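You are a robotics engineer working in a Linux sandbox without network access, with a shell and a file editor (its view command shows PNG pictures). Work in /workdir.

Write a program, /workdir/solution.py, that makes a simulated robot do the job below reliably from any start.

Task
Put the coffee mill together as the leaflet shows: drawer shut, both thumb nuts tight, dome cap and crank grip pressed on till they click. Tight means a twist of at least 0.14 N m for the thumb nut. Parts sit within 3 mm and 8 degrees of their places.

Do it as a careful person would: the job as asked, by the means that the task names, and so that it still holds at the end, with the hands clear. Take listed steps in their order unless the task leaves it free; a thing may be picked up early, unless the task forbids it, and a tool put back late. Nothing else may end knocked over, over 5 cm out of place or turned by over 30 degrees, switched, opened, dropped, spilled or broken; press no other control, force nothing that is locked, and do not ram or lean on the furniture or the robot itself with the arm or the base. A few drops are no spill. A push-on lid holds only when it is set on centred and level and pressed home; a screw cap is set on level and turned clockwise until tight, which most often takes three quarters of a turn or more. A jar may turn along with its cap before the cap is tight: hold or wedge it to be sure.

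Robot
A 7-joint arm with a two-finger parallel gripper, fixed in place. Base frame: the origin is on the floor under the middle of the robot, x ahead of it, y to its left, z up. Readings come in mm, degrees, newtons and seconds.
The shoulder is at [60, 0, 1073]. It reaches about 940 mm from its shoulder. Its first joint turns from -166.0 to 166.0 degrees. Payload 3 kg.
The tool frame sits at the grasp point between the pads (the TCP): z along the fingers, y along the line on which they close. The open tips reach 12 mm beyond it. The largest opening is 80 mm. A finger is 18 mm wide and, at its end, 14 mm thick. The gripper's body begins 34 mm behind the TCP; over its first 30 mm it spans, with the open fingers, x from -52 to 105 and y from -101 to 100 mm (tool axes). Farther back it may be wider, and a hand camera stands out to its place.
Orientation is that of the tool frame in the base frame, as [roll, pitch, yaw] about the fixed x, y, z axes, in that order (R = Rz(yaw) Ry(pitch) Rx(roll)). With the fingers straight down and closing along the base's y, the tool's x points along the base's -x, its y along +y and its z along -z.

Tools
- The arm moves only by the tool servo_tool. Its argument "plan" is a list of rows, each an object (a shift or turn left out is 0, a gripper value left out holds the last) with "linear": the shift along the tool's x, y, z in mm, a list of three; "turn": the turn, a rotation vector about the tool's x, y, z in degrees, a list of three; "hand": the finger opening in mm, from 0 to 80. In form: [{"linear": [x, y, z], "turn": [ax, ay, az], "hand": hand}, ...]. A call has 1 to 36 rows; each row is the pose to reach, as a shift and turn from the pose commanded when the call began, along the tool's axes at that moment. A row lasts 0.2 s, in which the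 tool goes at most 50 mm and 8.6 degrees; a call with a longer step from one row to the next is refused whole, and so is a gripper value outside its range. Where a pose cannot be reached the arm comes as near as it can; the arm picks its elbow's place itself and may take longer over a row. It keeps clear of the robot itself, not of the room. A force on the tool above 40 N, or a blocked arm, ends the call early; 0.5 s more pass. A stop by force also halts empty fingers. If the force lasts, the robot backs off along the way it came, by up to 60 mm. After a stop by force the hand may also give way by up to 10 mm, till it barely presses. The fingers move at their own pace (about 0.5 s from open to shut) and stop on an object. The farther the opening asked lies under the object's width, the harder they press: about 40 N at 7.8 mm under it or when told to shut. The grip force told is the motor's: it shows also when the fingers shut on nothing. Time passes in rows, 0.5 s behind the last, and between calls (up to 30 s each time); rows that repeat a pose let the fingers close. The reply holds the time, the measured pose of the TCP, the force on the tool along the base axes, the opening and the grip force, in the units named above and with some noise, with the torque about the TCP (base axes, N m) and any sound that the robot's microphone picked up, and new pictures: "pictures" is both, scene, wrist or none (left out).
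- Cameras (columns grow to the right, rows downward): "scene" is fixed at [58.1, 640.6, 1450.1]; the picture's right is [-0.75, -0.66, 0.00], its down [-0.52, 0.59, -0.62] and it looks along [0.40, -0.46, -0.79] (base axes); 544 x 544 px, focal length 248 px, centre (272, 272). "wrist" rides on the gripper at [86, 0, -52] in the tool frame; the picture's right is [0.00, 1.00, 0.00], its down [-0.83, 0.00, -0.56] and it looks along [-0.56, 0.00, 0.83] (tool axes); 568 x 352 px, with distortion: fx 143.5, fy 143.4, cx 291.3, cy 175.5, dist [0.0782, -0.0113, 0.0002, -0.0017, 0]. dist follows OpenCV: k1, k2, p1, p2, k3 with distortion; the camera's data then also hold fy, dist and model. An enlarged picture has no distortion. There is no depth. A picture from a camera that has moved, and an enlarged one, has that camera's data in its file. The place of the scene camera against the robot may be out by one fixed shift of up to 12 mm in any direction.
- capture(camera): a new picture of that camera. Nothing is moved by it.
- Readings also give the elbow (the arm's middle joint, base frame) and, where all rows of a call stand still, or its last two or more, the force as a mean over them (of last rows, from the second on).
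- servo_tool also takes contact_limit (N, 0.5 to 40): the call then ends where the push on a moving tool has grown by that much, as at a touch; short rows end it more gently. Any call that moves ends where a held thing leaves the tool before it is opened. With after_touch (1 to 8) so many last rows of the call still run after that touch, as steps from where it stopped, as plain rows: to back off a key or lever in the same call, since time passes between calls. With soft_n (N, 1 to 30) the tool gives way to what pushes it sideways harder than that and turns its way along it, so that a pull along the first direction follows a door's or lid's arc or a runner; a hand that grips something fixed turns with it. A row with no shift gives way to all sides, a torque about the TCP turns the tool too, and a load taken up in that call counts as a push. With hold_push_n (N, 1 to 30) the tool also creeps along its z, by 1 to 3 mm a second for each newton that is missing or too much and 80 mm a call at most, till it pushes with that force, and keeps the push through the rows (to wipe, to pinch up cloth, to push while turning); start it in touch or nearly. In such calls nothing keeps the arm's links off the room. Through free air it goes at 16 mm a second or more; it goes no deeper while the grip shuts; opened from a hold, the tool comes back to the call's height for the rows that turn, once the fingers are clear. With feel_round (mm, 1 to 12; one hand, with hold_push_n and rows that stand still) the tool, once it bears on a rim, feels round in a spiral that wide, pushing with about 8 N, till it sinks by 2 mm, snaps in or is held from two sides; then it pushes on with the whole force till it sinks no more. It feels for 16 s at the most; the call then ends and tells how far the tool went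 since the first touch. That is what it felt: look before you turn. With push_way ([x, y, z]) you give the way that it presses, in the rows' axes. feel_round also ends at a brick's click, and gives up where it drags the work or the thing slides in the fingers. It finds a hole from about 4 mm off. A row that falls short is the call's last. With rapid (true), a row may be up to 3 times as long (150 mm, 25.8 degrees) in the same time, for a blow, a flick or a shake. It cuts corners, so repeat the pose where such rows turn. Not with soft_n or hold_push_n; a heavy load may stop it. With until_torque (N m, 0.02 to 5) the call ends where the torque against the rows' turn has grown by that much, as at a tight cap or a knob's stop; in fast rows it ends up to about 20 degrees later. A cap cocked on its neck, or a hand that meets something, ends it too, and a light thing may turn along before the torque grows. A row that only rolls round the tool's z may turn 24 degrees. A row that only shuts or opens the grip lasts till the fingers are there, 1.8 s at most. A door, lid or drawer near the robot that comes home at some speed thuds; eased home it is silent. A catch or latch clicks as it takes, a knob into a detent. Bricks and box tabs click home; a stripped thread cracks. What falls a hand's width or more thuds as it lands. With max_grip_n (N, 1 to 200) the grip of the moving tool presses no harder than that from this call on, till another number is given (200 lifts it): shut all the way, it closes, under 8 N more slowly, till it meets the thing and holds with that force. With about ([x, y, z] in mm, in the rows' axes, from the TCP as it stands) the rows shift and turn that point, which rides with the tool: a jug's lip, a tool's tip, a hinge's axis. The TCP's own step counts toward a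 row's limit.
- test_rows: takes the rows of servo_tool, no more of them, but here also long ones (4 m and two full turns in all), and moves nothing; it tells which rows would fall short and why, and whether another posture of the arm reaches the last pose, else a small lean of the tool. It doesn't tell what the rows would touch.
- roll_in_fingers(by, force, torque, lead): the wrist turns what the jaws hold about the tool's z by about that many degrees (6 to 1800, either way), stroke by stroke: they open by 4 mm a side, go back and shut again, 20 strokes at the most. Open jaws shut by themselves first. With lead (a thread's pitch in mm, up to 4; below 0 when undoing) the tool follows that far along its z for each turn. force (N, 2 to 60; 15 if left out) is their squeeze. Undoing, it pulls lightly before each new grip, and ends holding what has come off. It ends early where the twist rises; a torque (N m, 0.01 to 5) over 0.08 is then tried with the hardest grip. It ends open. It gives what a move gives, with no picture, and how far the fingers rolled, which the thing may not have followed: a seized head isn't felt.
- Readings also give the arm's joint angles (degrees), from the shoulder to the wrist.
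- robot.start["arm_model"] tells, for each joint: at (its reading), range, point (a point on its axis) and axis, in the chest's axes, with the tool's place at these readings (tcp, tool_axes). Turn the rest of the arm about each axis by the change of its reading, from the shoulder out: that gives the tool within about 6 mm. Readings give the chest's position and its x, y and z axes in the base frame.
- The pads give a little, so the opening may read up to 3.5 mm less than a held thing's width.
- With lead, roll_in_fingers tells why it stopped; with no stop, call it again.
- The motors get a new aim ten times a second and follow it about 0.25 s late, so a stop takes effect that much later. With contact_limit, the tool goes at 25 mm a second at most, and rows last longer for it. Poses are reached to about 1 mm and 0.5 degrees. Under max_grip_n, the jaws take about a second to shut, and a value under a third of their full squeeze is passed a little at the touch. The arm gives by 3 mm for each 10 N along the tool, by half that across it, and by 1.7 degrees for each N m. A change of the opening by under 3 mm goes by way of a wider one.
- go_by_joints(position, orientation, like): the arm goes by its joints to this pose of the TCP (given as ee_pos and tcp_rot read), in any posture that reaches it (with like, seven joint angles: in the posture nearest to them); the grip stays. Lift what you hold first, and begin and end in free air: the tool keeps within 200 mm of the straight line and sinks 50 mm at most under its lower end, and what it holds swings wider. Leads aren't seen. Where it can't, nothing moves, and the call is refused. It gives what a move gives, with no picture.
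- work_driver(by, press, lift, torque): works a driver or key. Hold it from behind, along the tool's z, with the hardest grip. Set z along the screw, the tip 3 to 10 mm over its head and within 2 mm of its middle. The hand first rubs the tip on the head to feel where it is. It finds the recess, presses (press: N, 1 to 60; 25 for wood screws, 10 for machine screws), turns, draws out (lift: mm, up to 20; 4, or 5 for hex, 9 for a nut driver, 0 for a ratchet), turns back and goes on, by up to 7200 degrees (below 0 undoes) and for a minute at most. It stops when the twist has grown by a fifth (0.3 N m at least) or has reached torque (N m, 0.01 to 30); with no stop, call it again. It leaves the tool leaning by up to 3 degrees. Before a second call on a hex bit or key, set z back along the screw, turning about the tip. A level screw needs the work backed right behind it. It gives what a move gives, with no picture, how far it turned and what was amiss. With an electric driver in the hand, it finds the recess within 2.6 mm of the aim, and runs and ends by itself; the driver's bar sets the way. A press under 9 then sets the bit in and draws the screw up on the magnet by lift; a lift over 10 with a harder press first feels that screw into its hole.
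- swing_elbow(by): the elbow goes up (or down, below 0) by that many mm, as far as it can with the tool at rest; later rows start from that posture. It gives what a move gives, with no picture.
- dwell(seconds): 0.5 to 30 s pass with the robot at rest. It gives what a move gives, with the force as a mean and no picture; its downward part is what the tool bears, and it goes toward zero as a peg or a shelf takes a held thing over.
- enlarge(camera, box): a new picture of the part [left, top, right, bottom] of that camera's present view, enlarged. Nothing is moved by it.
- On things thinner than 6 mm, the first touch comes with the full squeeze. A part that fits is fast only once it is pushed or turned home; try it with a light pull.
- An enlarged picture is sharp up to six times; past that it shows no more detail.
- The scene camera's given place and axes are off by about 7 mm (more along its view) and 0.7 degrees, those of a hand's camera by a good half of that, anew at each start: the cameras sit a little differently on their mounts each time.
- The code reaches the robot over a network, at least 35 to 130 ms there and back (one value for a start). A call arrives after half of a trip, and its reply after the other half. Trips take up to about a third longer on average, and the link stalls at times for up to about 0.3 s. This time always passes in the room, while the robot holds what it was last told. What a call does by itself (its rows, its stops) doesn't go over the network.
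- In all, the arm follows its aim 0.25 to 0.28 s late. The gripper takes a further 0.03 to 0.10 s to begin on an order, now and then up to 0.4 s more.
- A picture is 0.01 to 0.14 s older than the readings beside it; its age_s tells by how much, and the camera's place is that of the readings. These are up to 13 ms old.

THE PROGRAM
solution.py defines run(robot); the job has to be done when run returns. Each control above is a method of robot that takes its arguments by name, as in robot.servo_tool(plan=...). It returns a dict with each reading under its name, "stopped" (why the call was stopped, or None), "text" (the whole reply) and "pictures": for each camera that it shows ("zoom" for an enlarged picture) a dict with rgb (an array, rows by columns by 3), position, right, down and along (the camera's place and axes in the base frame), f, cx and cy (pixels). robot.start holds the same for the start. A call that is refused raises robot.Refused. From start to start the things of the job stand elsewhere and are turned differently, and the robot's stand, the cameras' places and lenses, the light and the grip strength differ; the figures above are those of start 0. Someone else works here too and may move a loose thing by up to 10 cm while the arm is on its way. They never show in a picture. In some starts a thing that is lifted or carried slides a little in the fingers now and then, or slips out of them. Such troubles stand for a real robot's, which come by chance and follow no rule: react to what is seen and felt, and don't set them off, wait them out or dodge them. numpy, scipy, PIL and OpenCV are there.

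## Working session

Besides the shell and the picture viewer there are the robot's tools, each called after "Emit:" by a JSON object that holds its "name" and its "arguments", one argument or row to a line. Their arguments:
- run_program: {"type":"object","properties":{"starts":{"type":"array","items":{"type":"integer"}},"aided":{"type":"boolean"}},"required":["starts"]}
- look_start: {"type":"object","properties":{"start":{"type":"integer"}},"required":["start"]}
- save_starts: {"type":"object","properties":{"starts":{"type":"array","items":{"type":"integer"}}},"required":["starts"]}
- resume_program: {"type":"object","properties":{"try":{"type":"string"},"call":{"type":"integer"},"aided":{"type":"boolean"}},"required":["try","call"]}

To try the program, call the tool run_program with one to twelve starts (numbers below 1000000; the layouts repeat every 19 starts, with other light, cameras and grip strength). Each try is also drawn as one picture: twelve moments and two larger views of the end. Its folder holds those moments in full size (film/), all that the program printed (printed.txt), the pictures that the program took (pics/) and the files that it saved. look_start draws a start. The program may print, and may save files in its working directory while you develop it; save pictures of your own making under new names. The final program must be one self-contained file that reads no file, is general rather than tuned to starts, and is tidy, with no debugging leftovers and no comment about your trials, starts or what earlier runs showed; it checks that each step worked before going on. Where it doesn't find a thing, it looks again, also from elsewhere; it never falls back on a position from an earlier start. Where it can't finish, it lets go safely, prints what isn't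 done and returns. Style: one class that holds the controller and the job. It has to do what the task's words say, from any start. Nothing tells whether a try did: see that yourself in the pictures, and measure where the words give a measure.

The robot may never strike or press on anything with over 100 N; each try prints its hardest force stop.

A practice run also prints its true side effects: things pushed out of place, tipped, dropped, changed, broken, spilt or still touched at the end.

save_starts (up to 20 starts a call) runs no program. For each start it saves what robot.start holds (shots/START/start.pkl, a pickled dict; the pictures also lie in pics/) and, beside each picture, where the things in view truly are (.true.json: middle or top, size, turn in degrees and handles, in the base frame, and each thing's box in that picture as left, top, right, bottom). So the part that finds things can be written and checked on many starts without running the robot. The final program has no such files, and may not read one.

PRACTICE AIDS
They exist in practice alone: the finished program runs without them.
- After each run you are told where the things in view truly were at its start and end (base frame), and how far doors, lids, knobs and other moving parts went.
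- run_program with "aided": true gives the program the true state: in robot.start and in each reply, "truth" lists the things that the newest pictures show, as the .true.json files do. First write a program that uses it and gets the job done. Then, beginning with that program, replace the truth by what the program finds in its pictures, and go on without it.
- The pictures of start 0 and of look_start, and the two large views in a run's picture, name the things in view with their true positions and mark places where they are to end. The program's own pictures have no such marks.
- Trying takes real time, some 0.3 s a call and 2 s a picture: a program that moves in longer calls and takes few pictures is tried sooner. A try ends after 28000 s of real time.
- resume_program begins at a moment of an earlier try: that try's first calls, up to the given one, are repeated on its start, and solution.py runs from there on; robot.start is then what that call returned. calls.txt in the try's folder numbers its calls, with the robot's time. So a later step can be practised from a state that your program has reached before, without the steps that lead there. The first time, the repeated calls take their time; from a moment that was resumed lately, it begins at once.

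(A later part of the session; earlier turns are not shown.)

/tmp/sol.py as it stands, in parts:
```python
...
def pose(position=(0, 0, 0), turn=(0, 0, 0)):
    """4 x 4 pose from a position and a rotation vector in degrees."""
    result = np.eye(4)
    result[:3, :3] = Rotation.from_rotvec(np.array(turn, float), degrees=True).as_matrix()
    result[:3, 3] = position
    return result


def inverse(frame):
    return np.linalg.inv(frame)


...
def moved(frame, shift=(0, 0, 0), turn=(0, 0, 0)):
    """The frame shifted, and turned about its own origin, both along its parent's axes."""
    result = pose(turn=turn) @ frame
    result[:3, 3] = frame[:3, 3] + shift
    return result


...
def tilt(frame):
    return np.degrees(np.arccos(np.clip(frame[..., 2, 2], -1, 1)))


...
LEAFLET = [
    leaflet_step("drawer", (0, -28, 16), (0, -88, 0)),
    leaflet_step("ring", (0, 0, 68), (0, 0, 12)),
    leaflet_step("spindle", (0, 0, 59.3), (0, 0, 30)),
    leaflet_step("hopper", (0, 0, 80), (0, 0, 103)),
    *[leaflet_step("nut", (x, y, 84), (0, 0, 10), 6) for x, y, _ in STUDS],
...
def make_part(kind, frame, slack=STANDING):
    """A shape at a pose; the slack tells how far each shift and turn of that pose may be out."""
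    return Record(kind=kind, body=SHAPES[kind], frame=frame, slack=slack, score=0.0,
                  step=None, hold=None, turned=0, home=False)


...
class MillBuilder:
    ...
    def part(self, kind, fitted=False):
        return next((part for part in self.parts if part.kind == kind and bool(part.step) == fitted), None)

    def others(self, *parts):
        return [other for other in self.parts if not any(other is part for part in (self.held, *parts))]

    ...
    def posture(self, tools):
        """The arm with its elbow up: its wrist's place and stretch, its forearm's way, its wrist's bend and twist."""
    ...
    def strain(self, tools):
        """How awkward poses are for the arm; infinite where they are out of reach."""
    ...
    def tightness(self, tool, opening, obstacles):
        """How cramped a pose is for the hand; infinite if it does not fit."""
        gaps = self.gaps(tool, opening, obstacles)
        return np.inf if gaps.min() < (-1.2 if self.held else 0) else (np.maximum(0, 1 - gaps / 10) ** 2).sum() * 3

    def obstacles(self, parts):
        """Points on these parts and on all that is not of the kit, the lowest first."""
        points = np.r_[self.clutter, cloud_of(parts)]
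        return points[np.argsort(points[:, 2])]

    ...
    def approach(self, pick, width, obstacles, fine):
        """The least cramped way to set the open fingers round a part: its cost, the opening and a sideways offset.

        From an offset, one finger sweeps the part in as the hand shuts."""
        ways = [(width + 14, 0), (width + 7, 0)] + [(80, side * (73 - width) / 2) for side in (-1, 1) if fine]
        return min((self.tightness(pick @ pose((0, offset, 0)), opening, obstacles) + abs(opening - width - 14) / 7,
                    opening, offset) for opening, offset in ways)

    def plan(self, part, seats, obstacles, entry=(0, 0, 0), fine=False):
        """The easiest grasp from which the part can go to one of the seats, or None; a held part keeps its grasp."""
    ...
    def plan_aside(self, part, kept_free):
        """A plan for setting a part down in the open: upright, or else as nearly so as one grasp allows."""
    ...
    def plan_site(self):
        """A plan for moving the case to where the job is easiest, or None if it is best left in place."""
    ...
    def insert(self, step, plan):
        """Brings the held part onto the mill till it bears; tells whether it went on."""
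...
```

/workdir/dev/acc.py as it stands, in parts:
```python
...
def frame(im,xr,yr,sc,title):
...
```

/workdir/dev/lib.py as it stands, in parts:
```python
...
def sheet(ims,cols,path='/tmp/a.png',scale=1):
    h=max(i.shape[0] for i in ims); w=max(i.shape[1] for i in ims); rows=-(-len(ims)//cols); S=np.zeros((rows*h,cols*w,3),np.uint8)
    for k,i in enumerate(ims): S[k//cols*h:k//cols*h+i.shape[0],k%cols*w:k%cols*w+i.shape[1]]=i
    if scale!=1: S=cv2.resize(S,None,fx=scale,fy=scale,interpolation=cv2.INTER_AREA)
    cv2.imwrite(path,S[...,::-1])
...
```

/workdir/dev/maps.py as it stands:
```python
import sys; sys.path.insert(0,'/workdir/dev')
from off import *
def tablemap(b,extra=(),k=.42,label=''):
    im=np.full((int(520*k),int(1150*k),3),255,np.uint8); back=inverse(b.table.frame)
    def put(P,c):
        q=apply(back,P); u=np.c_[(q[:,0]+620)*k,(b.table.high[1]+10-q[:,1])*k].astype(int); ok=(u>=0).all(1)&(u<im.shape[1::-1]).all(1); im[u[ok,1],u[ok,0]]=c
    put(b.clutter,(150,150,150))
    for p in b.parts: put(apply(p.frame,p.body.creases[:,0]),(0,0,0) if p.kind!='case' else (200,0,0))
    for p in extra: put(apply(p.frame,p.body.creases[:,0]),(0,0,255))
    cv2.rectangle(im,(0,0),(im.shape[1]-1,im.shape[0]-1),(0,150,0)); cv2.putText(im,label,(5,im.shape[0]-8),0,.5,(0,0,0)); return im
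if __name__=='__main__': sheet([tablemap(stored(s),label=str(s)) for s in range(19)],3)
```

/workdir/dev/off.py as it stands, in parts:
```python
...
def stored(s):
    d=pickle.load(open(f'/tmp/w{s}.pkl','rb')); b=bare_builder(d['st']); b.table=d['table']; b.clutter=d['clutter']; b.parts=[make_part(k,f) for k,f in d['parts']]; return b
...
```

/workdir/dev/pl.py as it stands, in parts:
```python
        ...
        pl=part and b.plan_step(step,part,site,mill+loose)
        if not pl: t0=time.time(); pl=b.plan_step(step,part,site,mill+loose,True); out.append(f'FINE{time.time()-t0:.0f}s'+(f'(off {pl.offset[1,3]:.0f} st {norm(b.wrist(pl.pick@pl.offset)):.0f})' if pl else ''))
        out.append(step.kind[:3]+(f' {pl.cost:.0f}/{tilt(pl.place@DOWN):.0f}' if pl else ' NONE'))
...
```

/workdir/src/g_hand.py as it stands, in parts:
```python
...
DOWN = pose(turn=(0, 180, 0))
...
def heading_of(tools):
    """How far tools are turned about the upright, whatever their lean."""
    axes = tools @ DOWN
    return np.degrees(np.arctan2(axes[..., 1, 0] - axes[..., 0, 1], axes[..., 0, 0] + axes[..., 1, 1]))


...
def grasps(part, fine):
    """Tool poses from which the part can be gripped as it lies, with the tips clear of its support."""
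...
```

```bash
cd /workdir && export OMP_NUM_THREADS=1 OPENBLAS_NUM_THREADS=1 && sed -i 's/norm(b.wrist(pl.pick@pl.offset))/b.posture(pl.pick@pl.offset).stretch/' dev/pl.py && cat > /tmp/t.py <<'EOF'
import sys; sys.path.insert(0,'/workdir/dev')
from off import *
import maps
ims=[]
for s in (12,11):
    b=stored(s); case=b.part('case'); plan=b.plan_site(); ims.append(maps.tablemap(b,k=.55))
    if plan:
        site=plan.seat
        for p in plan.in_the_way: p.frame=b.plan_aside(p,[make_part('case',f) for f in plan.way[::8]]+[make_part('drawer',site@pose((0,-130,0)))]).seat
        case.frame=site
    d=b.part('drawer'); ims.append(maps.tablemap(b,k=.55)); seat=case.frame@LEAFLET[0].seat@pose((0,-22,1)); ob=b.obstacles(b.others(d))
    for g in grasps(d,False)[::2]:
        pl=seat@inverse(d.frame)@g; en=moved(pl,-70*case.frame[:3,1]); a=b.posture(en)
        print(s,round(heading_of(g)),round(tilt(g@DOWN)),np.array([b.strain(g),b.approach(g,56.5,b.obstacles(b.parts),False)[0],b.strain(en),b.tightness(pl,64.5,ob),a.stretch,a.bend,a.twist]).round())
sheet(ims,2)
EOF
python3 /tmp/t.py | tr -s ' ' | paste - - & timeout 560 python3 dev/pl.py 6 7 8; wait
```

```text
6 move 40 turn 130 r 665 lift 27 t 18 | dra 4/0 rin 1/0 spi 5/12 hop 13/42 nut 17/18 [90] nut 2/0 [80] sle 5/6 FINE2s(off 0 st 710) whe 12/24 cra 5/18 cap 2/0 gri 6/27
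12 -60 48 [ inf 5. 4. inf 476. 73. -38.]	12 -60 36 [ inf 2. 3. inf 431. 59. -37.]
12 -60 24 [ inf 1. 2. inf 386. 43. -36.]	12 -60 12 [ inf 1. 1. inf 342. 27. -33.]
12 -60 0 [ inf 1. 5. 2. 303. 9. -25.]	12 -60 12 [ inf inf 8. 0. 424. -9. -11.]
12 -60 24 [ inf inf 15. 1. 385. -29. 80.]	12 -60 36 [ inf inf inf 1. 345. -50. 117.]
12 -60 48 [ inf inf inf 3. 313. -70. 127.]	12 120 42 [ 3. inf inf 2. 328. -61. -57.]
12 120 30 [ 2. inf inf 1. 365. -40. -74.]	12 120 18 [ 1. inf inf 0. 405. -19. -155.]
12 120 6 [ 0. 1. inf 1. 360. 0. 147.]	12 120 6 [ 1. 1. inf 5. 322. 18. 149.]
12 120 18 [ 6. 1. inf inf 364. 35. 145.]	12 120 30 [ 11. 2. inf inf 408. 51. 143.]
12 120 42 [ 18. inf inf inf 453. 66. 142.]	11 73 48 [ 4. inf 4. inf 457. 69. -58.]
11 73 36 [ 3. inf 3. inf 417. 54. -60.]	11 73 24 [ 2. inf 2. inf 378. 39. -63.]
11 73 12 [ 1. inf 2. inf 340. 24. -68.]	11 73 0 [ 0. inf 5. 2. 304. 10. -85.]
11 73 12 [ 5. inf 9. 0. 403. -5. -109.]	11 73 24 [ 11. 3. inf 1. 389. -20. -166.]
11 73 36 [ inf 1. inf 1. 365. -37. 164.]	11 73 48 [ inf inf inf 4. 347. -55. 151.]
11 -107 42 [ 20. 2. 20. 2. 355. -46. -23.]	11 -107 30 [ 14. 3. 15. 1. 377. -28. -4.]
11 -107 18 [ inf inf 10. 0. 401. -12. 41.]	11 -107 6 [ 3. inf 6. 1. 336. 3. 84.]
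11 -107 6 [ 1. inf 3. 5. 322. 17. 106.]	11 -107 18 [ 2. inf 1. inf 359. 32. 115.]
11 -107 30 [ 3. inf 3. inf 397. 47. 119.]	11 -107 42 [ 4. inf 4. inf 437. 62. 121.]
7 move 82 turn -70 r 565 lift 6 t 18 | dra 3/0 rin 1/0 spi 2/0 hop 12/42 nut 2/0 [90] nut 3/6 [90] sle 6/12 whe 3/12 cra 7/0 FINE6s(off 0 st 610) cap 7/12 gri 2/3
8 move 20 turn 20 r 467 lift 6 t 64 | dra 7/6 rin 2/0 spi 2/0 hop 12/48 nut 7/24 [90] nut 2/6 [80] sle 5/6 whe 1/0 FINE21s(off 27 st 533) cra 18/0 FINE12s(off -27 st 604) cap 14/18 gri 2/3
```

View /tmp/a.png

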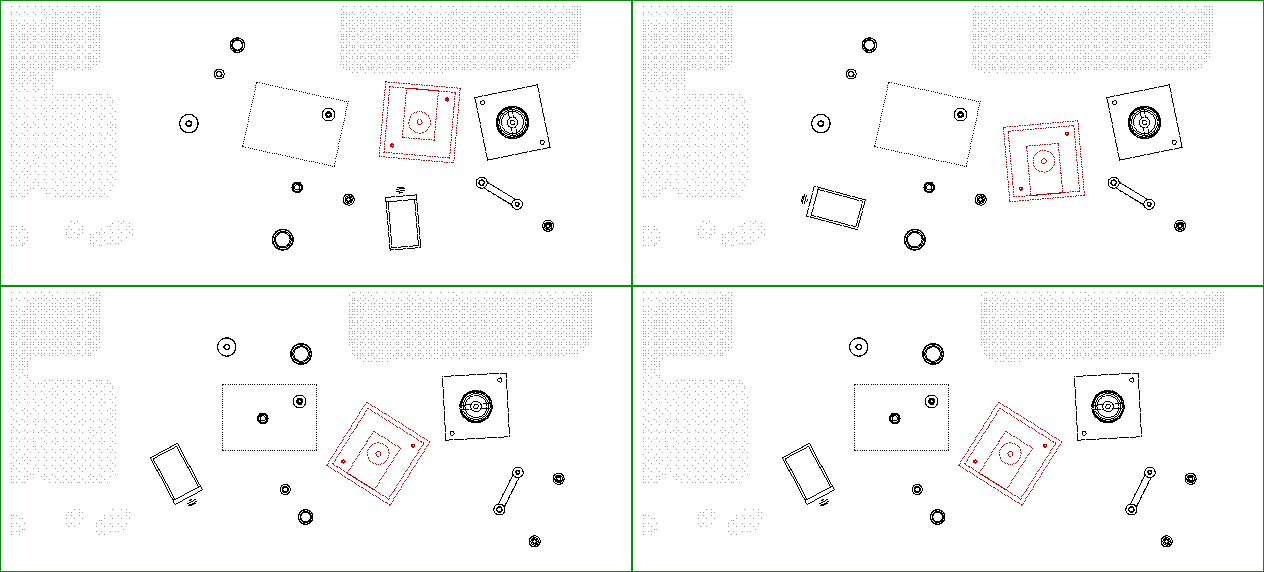

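```bash
cd /workdir && wc -l src/*.py && cat src/0_head.py src/m1_motion.py
```

```text
   15 src/0_head.py
  223 src/a_geometry.py
   80 src/b_shapes.py
   89 src/c_pictures.py
  137 src/d_fitting.py
  205 src/e_finding.py
   83 src/g_hand.py
  151 src/m1_motion.py
  215 src/m2_seeing.py
  258 src/m3_planning.py
  308 src/m4_job.py
 1764 total
"""Puts the coffee mill together. Lengths are in mm, angles in degrees, forces in newtons."""

from contextlib import suppress
from functools import cache
from itertools import product
from types import SimpleNamespace as Record

import cv2
import numpy as np
from numpy.linalg import norm
from scipy import ndimage
from scipy.spatial import KDTree
from scipy.spatial.transform import Rotation


# ---------------------------------------------------------------- the controller and the job

USUAL_TABLE_HEIGHT = 740
ATTEMPTS = 7

# Places to look from: along the table, in from its front edge, over it, and the hand's heading and lean.
STATIONS = [(330, 170, 250, 0, 0), (250, 260, 230, 90, -10), (150, 280, 230, 180, -10), (-150, 280, 230, 180, -10),
            (-40, 240, 220, 90, 0), (-260, 160, 250, 0, -10), (-200, 250, 230, -90, 0), (20, 250, 240, -90, -10),
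            (40, 170, 250, 0, 10)]

# Ways to cross the table: how far from the wall, how near the shoulder, and whether with the hand upright.
DETOURS = [(), (170, 730), (170, 730, True), (240, 640), (240, 640, True), (330, 500), (330, 500, True)]

# Where to try a part again, beside its line, if it does not go on.
PECKS = np.r_[np.zeros((2, 3)), revolve(1.3, 0.0, np.radians([0, 180, 60, 240, 120, 300]))]


def require(condition, trouble):
    if not condition:
        raise RuntimeError(trouble)


def name_of(kind):
    return NAMES.get(kind, kind)


class MillBuilder:
    """Finds the parts with the hand camera and fits them in the leaflet's order."""

    def __init__(self, robot):
        self.robot = robot
        self.reading = robot.dwell(seconds=0.5)
        self.shoulder = np.add(robot.start["chest position"], robot.start["arm_model"]["point"][0])
        self.lens = make_view(robot.capture(camera="wrist")["pictures"]["wrist"])
        self.reading_bias = np.zeros(3)
        self.mount = inverse(self.tool) @ self.lens.told
        self.mount_error = np.eye(4)
        self.aim = self.tool
        self.table = self.tone = None
        self.clutter = np.zeros((0, 3))
        self.parts = []
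        self.held = self.in_hand = None
        self.shunned = []
        self.sounds = ""

    # ------------------------------------------------------------ moving

    @property
    def tool(self):
        turn = Rotation.from_euler("xyz", self.reading["tcp_rot"], degrees=True).as_rotvec(degrees=True)
        return pose(self.reading["ee_pos"] + self.reading_bias, turn)

    def act(self, control, goal=None, **arguments):
        """Calls a control and keeps track of the commanded pose, round which the measured one scatters."""
        self.reading = getattr(self.robot, control)(**arguments)
        self.aim = self.tool
        if goal is not None and not self.reading["stopped"]:
            self.aim = moved(self.tool, 0.7 * np.clip((goal - self.tool)[:3, 3], -0.9, 0.9),
                             0.7 * np.clip(turn_between(self.tool, goal), -0.15, 0.15))
        self.sounds += str(self.reading.get("heard", ""))
        if self.held and self.reading["opening"] < 0.5 * HOLDS[self.held.kind][0]:
            self.lose_hold()
        return self.reading

    def lose_hold(self):
        part, self.held = self.held, None
        self.forget(part)
        raise RuntimeError(f"the {name_of(part.kind)} left the fingers")

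    def rows(self, path):
        origin = inverse(self.aim)
        return [dict(linear=(origin @ tool)[:3, 3].tolist(), turn=turn_between(np.eye(4), origin @ tool).tolist())
                for tool in path]

    def wrist_twist(self, tools):
        """How far the last joint is from the middle of its range."""
        return wrap(heading_of(tools) - bearing(tools[..., :3, 3] - self.shoulder) - 45)

    def wound_heading(self, tool):
        """The tool's heading, counted so that it does not jump within the wrist's range."""
        return self.wrist_twist(tool) + bearing(tool[:3, 3] - self.shoulder) + 45

    def line(self, start, end, step=40, turn_step=7.5):
        """Tool poses on a straight line, turning the way round that the wrist allows."""
        first, last = [np.r_[tool[:3, 3], turn_between(DOWN, pose(turn=-heading_of(tool) * UP) @ tool)[:2],
                             self.wound_heading(tool)] for tool in (start, end)]
        count = int(max(norm((last - first)[:3]) / step, norm((last - first)[3:]) / turn_step)) + 1
        return [pose(row[:3], (0, 0, row[5])) @ pose(turn=(*row[3:5], 0)) @ DOWN
                for row in np.linspace(first, last, count + 1)[1:]]

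    def follow(self, path, **options):
        """Runs along tool poses and comes to rest; tells whether nothing stopped the tool."""
        for first in range(0, len(path), 35):
            piece = path[first:first + 35]
            if self.act("servo_tool", piece[-1], plan=self.rows(piece + piece[-1:]), **options)["stopped"]:
                return False
            require(norm((self.tool - piece[-1])[:3, 3]) < 12 and norm(turn_between(self.tool, piece[-1])) < 3,
                    "the arm fell short")
        return True

    def move(self, goal, step=40):
        require(self.follow(self.line(self.aim, goal, step)), "the hand met something on its way")

    def feel(self, goal, force, step=2):
        """Moves slowly and stops at a touch; tells whether the way was free."""
        return self.follow(self.line(self.aim, goal, step), contact_limit=force)

    def creep(self, goal, force=4):
        """Moves slowly along a way that should be free; if it is not, that goal is shunned from then on."""
        if not self.feel(goal, force, 3) and norm((self.tool - goal)[:3, 3]) > 2.5:
            self.shunned.append(goal)
            raise RuntimeError("something is in the hand's way")

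    def rise(self, height=40):
        self.move(moved(self.aim, height * UP), 10)

    def twist(self, angle, step, **options):
        """Turns the upright tool about its own axis; tells whether nothing stopped it."""
        angles = np.linspace(0, angle, int(abs(angle) / step) + 2)[1:]
        return self.follow([moved(self.aim, turn=turn * UP) for turn in angles], **options)

    def travel(self, goal):
        for waypoint in self.route(self.aim, goal):
            if norm(waypoint - self.aim) > 2 or norm(turn_between(self.aim, waypoint)) > 1:
                self.move(waypoint, 30 if self.held else 40)

    def set_fingers(self, opening):
        self.act("servo_tool", self.aim, plan=[dict(hand=float(min(opening, 80)))] * 3)

    def ease_fingers(self, opening):
        """Narrows the opening in small steps, so as to push what is in the way and not to strike it."""
        openings = np.arange(opening, self.reading["opening"] - 3, 4)[::-1]
        self.act("servo_tool", self.aim, plan=[dict(hand=float(opening)) for opening in openings for _ in range(2)])

    def station(self, along, depth, height, heading, lean):
        """A tool pose over the table, drawn in toward the shoulder where it is out of reach."""
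        table = self.table
        along += apply(inverse(table.frame), self.shoulder)[0]
        reach = apply(table.frame, (along, table.low[1] + depth, height)) - self.shoulder
        reach[:2] *= min(1, 740 / norm(reach[:2]))
        tool = hand_pose(self.shoulder + reach, bearing(reach) + heading, lean)
        return moved(tool, max(0, cloud_of(self.parts)[:, 2].max(initial=0) + 50 - tool[2, 3]) * UP)

    def unwind(self):
        """Brings the elbow back over the line from shoulder to hand."""
        home = self.station(0, 130, 320, 0, 0)
        self.travel(home)
        self.act("go_by_joints", position=home[:3, 3].tolist(),
                 orientation=Rotation.from_matrix(home[:3, :3]).as_euler("xyz", degrees=True).tolist(),
                 like=[float(bearing(home[:3, 3] - self.shoulder)), -10, 0, 130, 0, 55, 0])
```

```bash
cd /workdir && cat src/m2_seeing.py
```

```text
    # ------------------------------------------------------------ seeing

    def zoom(self, centre, height):
        """An enlarged view of the part of the hand camera's picture round a pixel."""
        half = self.lens.size * np.clip(height / self.lens.size[1], 1 / 6, 1) / 2
        centre = np.clip(centre, half, self.lens.size - half)
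        window = np.rint(np.r_[centre - half, centre + half]).astype(int).tolist()
        view = make_view(self.robot.enlarge(camera="wrist", box=window)["pictures"]["zoom"])
        view.frame = view.told @ self.mount_error
        drift = (view.told @ inverse(self.mount) - self.tool)[:3, 3]
        self.reading_bias, self.aim = self.reading_bias + drift, moved(self.aim, drift)
        half_open = pose((0, self.reading["opening"] / 2, 0))
        view.cover = [make_part("finger", self.tool @ pose(turn=(0, 0, side)) @ half_open) for side in (0, 180)]
        view.cover += self.load()
        return view

    def lens_pixels(self, points):
        self.lens.frame = self.tool @ self.mount @ self.mount_error
        return project(self.lens, points)

    def look_at(self, points):
        """A view that takes in the points as closely as it can."""
        pixels = np.clip(self.lens_pixels(points), 0, self.lens.size)
        share = (np.ptp(pixels, axis=0) + 22) / self.lens.size
        return self.zoom((pixels.min(0) + pixels.max(0)) / 2, share.max() * self.lens.size[1])

    def look_round(self):
        """Views of all of the table that lies near the camera."""
        points = apply(self.table.frame, lattice(*map(steps, self.table.low, self.table.high, (30, 30)), [0]))
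        pixels = self.lens_pixels(points[norm(points - (self.tool @ self.mount)[:3, 3], axis=1) < 520])
        tile = self.lens.size / 3
        return [self.zoom(centre, tile[1] + 3) for centre in lattice((0.5, 1.5, 2.5), (0.5, 1.5)) * tile
                if (np.abs(pixels - centre) < tile / 2).all(1).sum() > 6]

    def locate_table(self):
        """Finds the table in the scene picture, or else with the hand camera as the wrist turns."""
        views = [make_view(self.robot.capture(camera="scene")["pictures"]["scene"])]
        self.table = find_table(views, table_tone(views), USUAL_TABLE_HEIGHT)
        if not self.table:
            views, place = [], self.tool[:3, 3]
            for heading in (-90, 0, 90):
                self.move(hand_pose(place, bearing(place - self.shoulder) + heading, 10))
                views.append(self.zoom(self.lens.size / 2, self.lens.size[1]))
            self.table = find_table(views, table_tone(views), USUAL_TABLE_HEIGHT)
        require(self.table, "the table is not to be seen")

    def first_survey(self):
        """Looks the table over, and learns from the finger pads and the large parts how the camera sits."""
        views, equations, offsets = [], [np.c_[np.zeros((3, 3)), 0.5 * np.eye(3)]], [np.zeros(3)]
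        for index, station in enumerate(STATIONS):
            self.move(self.station(*station))
            views += self.look_round()
            if index == 1:
                self.set_fingers(0)
                pad_view = self.zoom(self.lens_pixels(self.tool[:3, 3]), 90)
                self.set_fingers(80)
            equations.append(np.c_[self.tool[:3, :3], np.eye(3)])
            offsets.append((self.tool @ self.mount)[:3, 3] - self.reading["ee_pos"])
        self.mount[:3, 3] = np.linalg.lstsq(np.vstack(equations), np.concatenate(offsets), rcond=None)[0][:3]
        self.calibrate(views, pad_view)
        self.take_stock(views)

    def calibrate(self, views, pad_view):
        tool, pad_view.cover = pad_view.told @ inverse(self.mount), []
        first_guess = inverse(self.mount) @ inverse(find_pads(pad_view, tool)) @ pad_view.told
        for view in views + [pad_view]:
            view.frame = view.told @ first_guess
        self.tone = table_tone(views)
        self.table = find_table(views, self.tone, USUAL_TABLE_HEIGHT) or self.table
        space = self.space(views)
        large = [make_part(kind, frame, (8, 8, 5, 0.02, 0.02, 8)) for kind in ("case", "hopper", "block")
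                 for frame in colour_guesses(kind, space, [np.eye(4)], [0])[:1]]
        anchor = (make_part("pads", tool, (0.3, 0.3, 0.3, 0.01, 0.01, 0.01)), [pad_view])
        slack = (3, 3, 3, 0.6, 0.6, 0.6)
        fit([anchor] + [(part, views) for part in large], (6, 5, 4, 3, 2, 1.4, 1, 0.6), large, slack)
        large = [best_turned(part, views, [other for other in large if other is not part], self.tone) for part in large]
        large = [part for part in large if part.score > LIKELY]
        require(large, "the mill's parts are not to be seen")
        fit([anchor] + [(part, views) for part in large], (0.6, 0.4, 0.3), large, slack)
        self.mount_error = inverse(pad_view.told) @ pad_view.frame
        self.table = find_table(views, self.tone, np.median([part.frame[2, 3] for part in large])) or self.table

    def space(self, views, level=0):
        """The colours in the space over the table, but for the leaflets and the wall."""
        table = self.table
        space = colour_space(views, self.tone, table.frame, (*table.low, level), (*table.high, level + 135))
        heights = clutter_heights(views, self.tone, table, [])[1]
        leaflets = ndimage.binary_opening(heights[:, -1] > 280, np.ones(40))[:, None] & (heights > 0)
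        leaflets[:, :-130 // CELL] = False
        for shares in space.shares.values():
            shares[leaflets] = shares[:, -2:] = 0
        return space

    def part(self, kind, fitted=False):
        return next((part for part in self.parts if part.kind == kind and bool(part.step) == fitted), None)

    def others(self, *parts):
        return [other for other in self.parts if not any(other is part for part in (self.held, *parts))]

    def forget(self, part):
        self.parts = [other for other in self.parts if other is not part]

    def missing(self):
        kinds = list(KIT)
        for part in self.parts:
            kinds.remove(part.kind)
        return kinds

    def take_stock(self, views):
        """Checks the known parts against views of the whole table, and searches these for the rest."""
        self.tone = table_tone(views)
        space, case = self.space(views), self.part("case")
        if case and not self.track_mill(views):
            self.find_mill(views)
        for part in self.others(case):
            if not part.step and not (track(part, views, self.parts)
                                      and rate(part, views, self.others(part), self.tone) > SURE):
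                self.forget(part)
        for kind in self.missing():
            part = search(kind, space, views, self.parts, self.tone)
            if part and part.score > LIKELY:
                self.parts.append(part)
        for part in self.others(case):
            stray = part.step and not part.home and search(part.kind, space, views, self.parts, self.tone)
            if stray and stray.score > SURE:
                self.forget(part)
                self.parts.append(stray)
        cells, heights = clutter_heights(views, self.tone, self.table, self.parts)
        lows = ndimage.minimum_filter(heights, 3)
        self.clutter = thin(np.concatenate([(cells + np.maximum(heights - drop, lows)[..., None] * UP)[heights > 0]
                                            for drop in range(0, 300, 10)]), 10)

    def survey(self, kinds):
        """Looks the table over, each time from other places, till these kinds of part are found."""
        views = []
        for shift in ((0, 0, 0, 0, 0), (60, -50, -40, 20, 0), (-70, 20, -20, -20, -5)):
            if not self.held:
                self.set_fingers(80)
            for station in np.add(STATIONS, shift):
                self.travel(self.station(*station))
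                views += self.look_round()
            self.take_stock(views[-70:])
            if all(self.part(kind) for kind in kinds):
                return
        raise LookupError(f"the {name_of(next(kind for kind in kinds if not self.part(kind)))} is not to be found")

    def sight(self, part, tolerance=0):
        """Refits a loose part from where the hand is; a change within the tolerance is not taken up."""
        view, others, before = self.look_at(cloud_of([part])), self.others(part), part.frame
        if len(edges_in_sight(view, part, others)[0]) > 0.3 * len(edges_in_sight(view, part, [])[0]):
            require(track(part, [view], others), f"the {name_of(part.kind)} is not where it was")
        if norm((part.frame - before)[:3, 3]) < tolerance:
            part.frame = before

    def sight_mill(self):
        require(self.track_mill(), "the mill is not where it was")

    def mill_mark(self):
        """The part by which the mill's place is best told."""
        return self.part("hopper", fitted=True) or self.part("case")

    def shift_mill(self, frame):
        """Takes the case and all that is fitted to it to where its mark is seen."""
        change = frame @ inverse(self.mill_mark().frame)
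        spot = self.mill_mark().frame[:3, 3]
        change = pose((*frame[:2, 3], spot[2]), bearing(change[:3, 0]) * UP) @ pose(-spot)
        for part in self.parts:
            if part.step or part.kind == "case":
                part.frame = change @ part.frame

    def track_mill(self, views=None):
        """Follows the mill's small moves; False if it is plainly not about where it was."""
        mark = self.mill_mark()
        views, others = views or [self.look_at(cloud_of([mark]))], self.others(mark)
        if sum(len(edges_in_sight(view, mark, others)[0]) for view in views) < 60:
            return True
        seen = make_part(mark.kind, mark.frame, (5, 5, 0.1, 0.02, 0.02, 3))
        found = track(seen, views, others) and seen.score > SURE * (mark.kind == "hopper")
        if found:
            self.shift_mill(seen.frame)
        return found

    def find_mill(self, views):
        """Searches the table for a mill that has been moved."""
        mark = self.mill_mark()
        found = search(mark.kind, self.space(views, (mark.frame - self.table.frame)[2, 3]), views, [], self.tone)
        require(found and found.score > LIKELY and tilt(found.frame) < 8, "the mill is not to be seen")
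        half_turned = mark.kind == "hopper" and found.frame[:3, 0] @ mark.frame[:3, 0] < 0
        self.shift_mill(moved(found.frame, turn=180 * half_turned * UP))

    def load(self):
        """What the fingers hold, at its present place, as a list."""
        return [make_part(self.held.kind, self.tool @ self.in_hand)] if self.held else []

    def check_hold(self):
        """Measures how the held part sits between the fingers; tells whether it still sits as before."""
        kind, span = self.held.kind, np.arange(-12, 12.1, 0.6)
        spins = [pose(turn=yaw * UP) for yaw in (range(-15, 16, 3) if kind in ("crank", "hopper") else [0])]
        view = self.look_at(cloud_of([make_part(kind, self.tool @ self.in_hand @ spin) for spin in spins]))
        view.cover.pop()
        for thing in [view, *view.cover]:
            thing.frame = inverse(self.tool) @ thing.frame
        kept = make_part(kind, self.in_hand, (0.1, 0.5, 0.05, 0.5, 0.05, 1))
        slid = max((make_part(kind, pose(turn=(0, pitch, 0)) @ self.in_hand @ spin,
                              FREE if len(spins) > 1 else (2, 0.5, 2, 1, 8, 1))
                    for pitch, spin in product(range(-24, 25, 4), spins)),
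                   key=lambda part: slide(part, [view], [], lattice(span, [0], span)))
        for part, blurs in ((kept, (0.8, 0.5, 0.3, 0.2)), (slid, (1.2, 0.8, 0.5, 0.3, 0.2))):
            fit([(part, [view])], blurs)
            part.score = edge_score(part, [view], [])
        best = slid if slid.score > 1.15 * kept.score + 0.03 else kept
        self.note("hyp", kept.score, slid.score, middle_of(slid) - middle_of(kept), turn_between(kept.frame, slid.frame))
        self.in_hand, self.held.frame, self.held.score = best.frame, self.tool @ best.frame, best.score
        return best is kept
```

```bash
cd /workdir && cat src/m3_planning.py
```

```text
    # ------------------------------------------------------------ planning

    def posture(self, tools):
        """The arm with its elbow up: its wrist's place and stretch, its forearm's way, its wrist's bend and twist."""
        along = tools[..., :3, 2]
        flange = tools[..., :3, 3] - HAND_LENGTH * along - self.shoulder
        outward, bends = unit(np.cross(along, np.cross(UP, flange))), []
        for _ in range(2):
            wrist = flange - WRIST_OFFSET * outward
            stretch = norm(wrist, axis=-1, keepdims=True)
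            dip = np.arccos(np.clip((stretch ** 2 + FOREARM ** 2 - UPPER_ARM ** 2) / (2 * stretch * FOREARM), -1, 1))
            forearm = (wrist / stretch * np.cos(dip + FOREARM_SET)
                       - unit(np.cross(wrist, np.cross(UP, wrist))) * np.sin(dip + FOREARM_SET))
            bends.append(np.degrees(np.arctan2((forearm * outward).sum(-1), (forearm * along).sum(-1))))
            outward = unit(np.cross(along, np.cross(forearm, along)))
        return Record(wrist=self.shoulder + wrist, stretch=stretch[..., 0], forearm=forearm, bend=bends[0],
                      twist=wrap(bearing(np.einsum("...i,...ij->...j", outward, tools[..., :3, :3])) + 135))

    def forearm(self, tool):
        """Middles of balls round the forearm, which bulges to the left."""
        arm = self.posture(tool)
        ways = [-arm.forearm, unit(np.cross(arm.forearm, tool[:3, 2]))]
        return arm.wrist + np.array([(0, 0), (70, 0), (140, 20), (0, 78), (70, 60)]) @ ways

    def strain(self, tools):
        """How awkward poses are for the arm; infinite where they are out of reach."""
        arm = self.posture(tools)
        twist = np.maximum(np.abs(self.wrist_twist(tools)), np.abs(arm.twist) + np.maximum(0, 30 - arm.bend))
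        excess = [(twist - 115) / 20, (arm.stretch - 670) / 12, (350 - arm.stretch) / 20, (20 - arm.bend) / 4]
        cost = tilt(tools @ DOWN) / 12 + np.maximum(0, excess).sum(0)
        for failed in self.shunned:
            near = norm((tools - failed)[..., :2, 3], axis=-1) < 40
            cost = cost + 30 * (near & (norm((tools - failed)[..., :3, :3], axis=(-2, -1)) < 0.6))
        return np.where((twist < 153) & (arm.stretch > 250) & (arm.stretch < ARM_LENGTH), cost, np.inf)

    def gaps(self, tool, opening, obstacles):
        """The room to spare between each piece of the hand and forearm and the obstacles, table and wall."""
        middles, halves, margins = hand_boxes(opening)
        corners = apply(inverse(self.table.frame) @ tool, middles[:, None] + CORNERS * halves[:, None])
        heights = corners[..., 2].min(1) - np.r_[0, 0, margins[2:]]
        floor = self.table.frame[2, 3] + min(heights[:2].min() - 0.3, heights[2:].min() - 10)
        obstacles = obstacles[np.searchsorted(obstacles[:, 2], floor):]
        local = apply(inverse(tool), obstacles)
        local = local[(np.abs(local[:, 0] - 23) < 100) & (np.abs(local[:, 1] + 11) < 135)]
        gaps = np.minimum(box_distances(local, middles, halves), self.table.high[1] - 10 - corners[..., 1].max(1))
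        forearm = self.forearm(tool)
        high = obstacles[np.searchsorted(obstacles[:, 2], forearm[:, 2].min() - ARM_RADIUS - 10):]
        return np.r_[gaps[:2] - margins[:2], np.minimum(gaps - margins, heights)[2:],
                     box_distances(high, forearm, np.zeros(3)) - ARM_RADIUS]

    def tightness(self, tool, opening, obstacles):
        """How cramped a pose is for the hand; infinite if it does not fit."""
        gaps = self.gaps(tool, opening, obstacles)
        return np.inf if gaps.min() < (-1.2 if self.held else 0) else (np.maximum(0, 1 - gaps / 10) ** 2).sum() * 3

    def obstacles(self, parts):
        """Points on these parts and on all that is not of the kit, the lowest first."""
        points = np.r_[self.clutter, cloud_of(parts)]
        return points[np.argsort(points[:, 2])]

    def route(self, start, goal):
        """Waypoints up, across and down to the goal, as low as leaves room for the hand and its load."""
        obstacles, table = self.obstacles(self.others()), self.table

        def drawn_in(tool, height, from_wall=0, radius=1000, upright=False):
            spot = apply(inverse(table.frame), tool[:3, 3])
            reach = apply(table.frame, (spot[0], min(spot[1], table.high[1] - from_wall), height)) - self.shoulder
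            reach[:2] *= min(1, radius / norm(reach[:2]))
            tool = hand_pose(tool[:3, 3], heading_of(tool)) if upright else tool
            return moved(tool, self.shoulder + reach - tool[:3, 3])

        def is_free(tool, room, bend):
            sunk, arm = moved(tool, -8 * UP), self.posture(tool)
            return (arm.stretch < ARM_LENGTH and arm.bend > bend
                    and self.gaps(sunk, self.reading["opening"], obstacles).min() > room
                    and (not self.held or gap_round(self.held.body, sunk @ self.in_hand, obstacles) > 5))

        lowest = max(start[2, 3], goal[2, 3]) - table.frame[2, 3]
        for room, rise, detour in product((5, -1), range(0, 260, 25), DETOURS):
            height = max(lowest, 0 if self.held or room < 0 else 170) + rise
            way = [drawn_in(start, height), drawn_in(start, height, *detour),
                   drawn_in(goal, height, *detour), drawn_in(goal, height)]
            bends = (-90, 8 if room > 0 and norm(start - goal) > 80 else -90, -90)
            if all(is_free(tool, room, bend) for *ends, bend in zip(way, way[1:], bends)
                   for tool in self.line(*ends, 12, 6)):
                return way + [goal]
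        raise RuntimeError("no free way leads there")

    def seats(self, step, case):
        """The poses in which a part sits as the leaflet shows."""
        spacing = 15 if SHAPES[step.kind].round else 180 if step.kind == "hopper" else 360
        return [case @ step.seat @ pose(turn=(0, 0, spin)) for spin in range(0, 360, spacing)]

    def approach(self, pick, width, obstacles, fine):
        """The least cramped way to set the open fingers round a part: its cost, the opening and a sideways offset.

        From an offset, one finger sweeps the part in as the hand shuts."""
        ways = [(width + 14, 0), (width + 7, 0)] + [(80, side * (73 - width) / 2) for side in (-1, 1) if fine]
        return min((self.tightness(pick @ pose((0, offset, 0)), opening, obstacles) + abs(opening - width - 14) / 7,
                    opening, offset) for opening, offset in ways)

    def plan(self, part, seats, obstacles, entry=(0, 0, 0), fine=False):
        """The easiest grasp from which the part can go to one of the seats, or None; a held part keeps its grasp."""
        width, best = HOLDS[part.kind][0], Record(cost=np.inf)
        picks, at_pick, at_place = grasps(part, fine), {}, {}
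        strains = self.strain(picks)[:, None]
        if part is self.held:
            picks, at_pick, strains = (part.frame @ inverse(self.in_hand))[None], {0: (0, 0, 0)}, 0
        with_part = np.r_[obstacles, cloud_of([part])]
        with_part = with_part[np.argsort(with_part[:, 2])]
        places = np.array(seats) @ inverse(part.frame) @ picks[:, None]
        strains = (strains + np.maximum(self.strain(places), self.strain(pose(entry) @ places))
                   + np.abs(self.wrist_twist(places) - self.wrist_twist(picks)[:, None]) / 200)
        strains[places[..., 2, 2] > -0.55] = np.inf
        for index, turn in zip(*np.unravel_index(np.argsort(strains, None), strains.shape)):
            pick, place, cost = picks[index], places[index, turn], strains[index, turn]
            if cost + 2 >= best.cost:
                break
            if index not in at_pick:
                at_pick[index] = self.approach(pick, width, with_part, fine)
            cramp, opening, offset = at_pick[index]
            if cost + cramp >= best.cost:
                continue
            key = tuple(np.rint(place * (50, 50, 50, 1)).flat)
            if key not in at_place:
                at_place[key] = max(self.tightness(tool, width + 8, obstacles) for tool in (place, pose(entry) @ place))
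            if cost + cramp + at_place[key] < best.cost:
                best = Record(cost=cost + cramp + at_place[key], part=part, pick=pick, place=place, opening=opening,
                              offset=pose((0, offset, 0)), seat=place @ inverse(pick) @ part.frame)
        return best if best.cost < np.inf else None

    def plan_step(self, step, part, case, others, fine=False):
        """Plans one step of the leaflet for a case at this pose, among these other parts."""
        obstacles, seats, entry = self.obstacles(others), self.seats(step, case), case[:3, :3] @ step.entry
        if step.kind == "drawer":
            beside = self.obstacles([other for other in others if other.kind != "case"])
            if in_drawer_way(apply(inverse(case), beside)).any():
                return None
            seats, entry = [seats[0] @ pose((0, -DRAWER_LEFT_OUT, 1))], entry * 0.8
        return self.plan(part, seats, obstacles, entry, fine)

    def best_plan(self, step):
        """A plan for the held part, or else for the handiest of the loose parts that suit the step; or None."""
        parts = [self.held] if self.held else self.parts
        for fine in (False, True):
            plans = [self.plan_step(step, part, self.part("case").frame, self.others(part), fine)
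                     for part in parts if part.kind == step.kind and not part.step]
            if any(plans):
                return min(filter(None, plans), key=lambda plan: plan.cost)
        return None

    def plan_aside(self, part, kept_free):
        """A plan for setting a part down in the open: upright, or else as nearly so as one grasp allows."""
        table, obstacles = self.table, self.obstacles(self.others(part))
        spots = apply(table.frame, lattice(*map(steps, table.low + 75, table.high - 110, (20, 20)), [0]))
        rooms = KDTree(np.r_[obstacles, cloud_of(kept_free)][:, :2]).query(spots[:, :2])[0] - norm(part.body.high[:2])
        efforts = (norm(spots - middle_of(part), axis=1) / 12 - np.minimum(rooms, 70)
                   + np.maximum(0, np.abs(norm((spots - self.shoulder)[:, :2], axis=1) - 570) - 150))
        spots = spots[[index for index in np.argsort(efforts)[:12] if rooms[index] > 0]][::3]
        tips = [np.eye(4)] + sorted((tip for tip in resting_tips(part.kind) if 45 < tilt(tip) < 135), key=tilt)
        for tip, fine, spot in product(tips, (False, True), spots):
            height = -apply(tip, part.body.skin[:, 0])[:, 2].min()
            plan = self.plan(part, [pose(spot + height * UP, spin * UP) @ tip for spin in range(0, 360, 30)],
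                             obstacles, 30 * UP, fine)
            if plan:
                return plan
        raise RuntimeError(f"the hand cannot get at the {name_of(part.kind)}")

    def poses_over(self, spot, heading, opening, others):
        """Upright tool poses at a spot that leave room for the hand, the handiest first."""
        obstacles, turns = self.obstacles(others), range(-160, 161, 40)
        tools = [hand_pose(spot, heading + turn) for turn in turns]
        costs = [abs(turn) / 20 + self.strain(tool) + self.tightness(tool, opening, obstacles)
                 for turn, tool in zip(turns, tools)]
        require(min(costs) < np.inf, "there is no room for the hand over the mill")
        return [tools[index] for index in np.argsort(costs) if costs[index] < np.inf]

    def nut_stroke(self, step, case, obstacles):
        """The widest span of headings, from high to low, through which the hand can turn a seated nut."""
        spot = apply(case @ step.seat, (HOLDS["nut"][1][0] + tip_depth(0)) * UP)
        headings = bearing(case[:3, 3] - spot) + np.arange(45, -46, -5)
        tools = [hand_pose(spot, heading) for heading in headings]
        return headings[largest_patch(np.array([self.strain(tool) + self.tightness(tool, 30, obstacles) < np.inf
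                                                for tool in tools]))]

    def site_cost(self, site, loose, limit):
        """How hard it would be to fit these parts with the case at this pose; infinite over the limit."""
        mill, total = [make_part("case", site)], 0
        for step in LEAFLET:
            part = next((part for part in loose if part.kind == step.kind), None)
            loose = [other for other in loose if other is not part]
            if part and tilt(part.frame) < 45:
                plan = self.plan_step(step, part, site, mill + loose)
                total += plan.cost if plan else np.inf if step.kind == "drawer" else 60
            if step.kind == "nut":
                total += 300 / (1 + len(self.nut_stroke(step, site, self.obstacles(mill + loose))))
            if total >= limit:
                return np.inf
            mill.append(make_part(step.kind, site @ step.seat))
        return total

    def sites(self):
        """Poses for the case on the table, each with the parts that would have to make way; the handiest first."""
        case, table, ranked = self.part("case"), self.table, []
        loose = [part for part in self.others(case) if part.kind not in ("block", "spindle")
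                 and self.plan(part, [part.frame], self.obstacles(self.others(part)))]
        fixed = self.obstacles(self.others(case, *loose))
        clouds = [thin(fixed[fixed[:, 2] < table.frame[2, 3] + 40], 12)] + [thin(cloud_of([part]), 6) for part in loose]
        points, owners = np.concatenate(clouds), np.repeat(range(-1, len(loose)), list(map(len, clouds)))
        stays = ~np.isin(owners, [index for index, part in enumerate(loose) if part.kind == "drawer"])
        shifts = lattice(*[range(-200, 201, 20)] * 2, [0])
        shifts = shifts[KDTree(fixed[:, :2]).query(case.frame[:2, 3] + shifts[:, :2])[0] > 72]
        for shift, turn in product(shifts, range(-170, 181, 10)):
            site = moved(case.frame, shift, turn * UP)
            on_table = apply(inverse(table.frame) @ site, np.r_[68 * CORNERS, [[0, -130, 0]]])[:, :2]
            if (on_table > table.low + 30).all() and (on_table < table.high - 25).all():
                local = apply(inverse(site), points)
                rooms = np.abs(local[:, :2]).max(1) - 68
                hit = np.unique(owners[(rooms < 5) | stays & in_drawer_way(local)])
                effort = (norm(shift) / 60 + abs(turn) / 120 - rooms[~np.isin(owners, hit)].min(initial=60) / 15
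                          + max(0, norm(site[:2, 3] - self.shoulder[:2]) - 660) / 20 + 3 * len(hit))
                if -1 not in hit:
                    ranked.append((effort, site, [loose[index] for index in hit]))
        return [entry[1:] for entry in sorted(ranked, key=lambda entry: entry[0])]

    def low_way(self, case, plan, obstacles):
        """The poses through which the case goes to its new site, as low over the table as is free."""
        turn = self.wound_heading(plan.place) - self.wound_heading(plan.pick)
        shift = (plan.seat - case.frame)[:3, 3]
        for lift in (6, 12, 21, 27, 45):
            way = [moved(case.frame, share * shift + lift * UP, share * turn * UP) for share in np.linspace(0, 1, 33)]
            high = obstacles[obstacles[:, 2] > case.frame[2, 3] + lift - 5] + 5 * UP
            room = min(6, gap_round(case.body, way[0], high) - 0.5)
            if all(gap_round(case.body, frame, high) > max(room, 0)
                   and self.gaps(frame @ inverse(case.frame) @ plan.pick, 40, obstacles).min() > 0 for frame in way):
                return way
        return None

    def plan_site(self):
        """A plan for moving the case to where the job is easiest, or None if it is best left in place."""
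        case, best, tried, rated = self.part("case"), None, [], 0
        limit = self.site_cost(case.frame, self.others(case), np.inf) - 15
        for site, in_the_way in self.sites():
            if any(norm((site - other)[:3, 3]) < 45 and site[:3, 0] @ other[:3, 0] > 0.9 for other in tried):
                continue
            tried.append(site)
            loose = self.others(case, *in_the_way)
            plan = self.plan(case, [site], self.obstacles(loose))
            way = plan and self.low_way(case, plan, self.obstacles(loose))
            if way:
                effort = (way[0] - site)[2, 3] / 3 + norm((way[0] - site)[:2, 3]) / 25 + 25 * len(in_the_way)
                cost, rated = effort + self.site_cost(site, loose, limit - effort), rated + 1
                if cost < limit:
                    best, limit, plan.way, plan.in_the_way = plan, cost, way, in_the_way
            if rated >= (12 if limit < 100 else 24 if limit < 200 else 60):
                break
        return best
```

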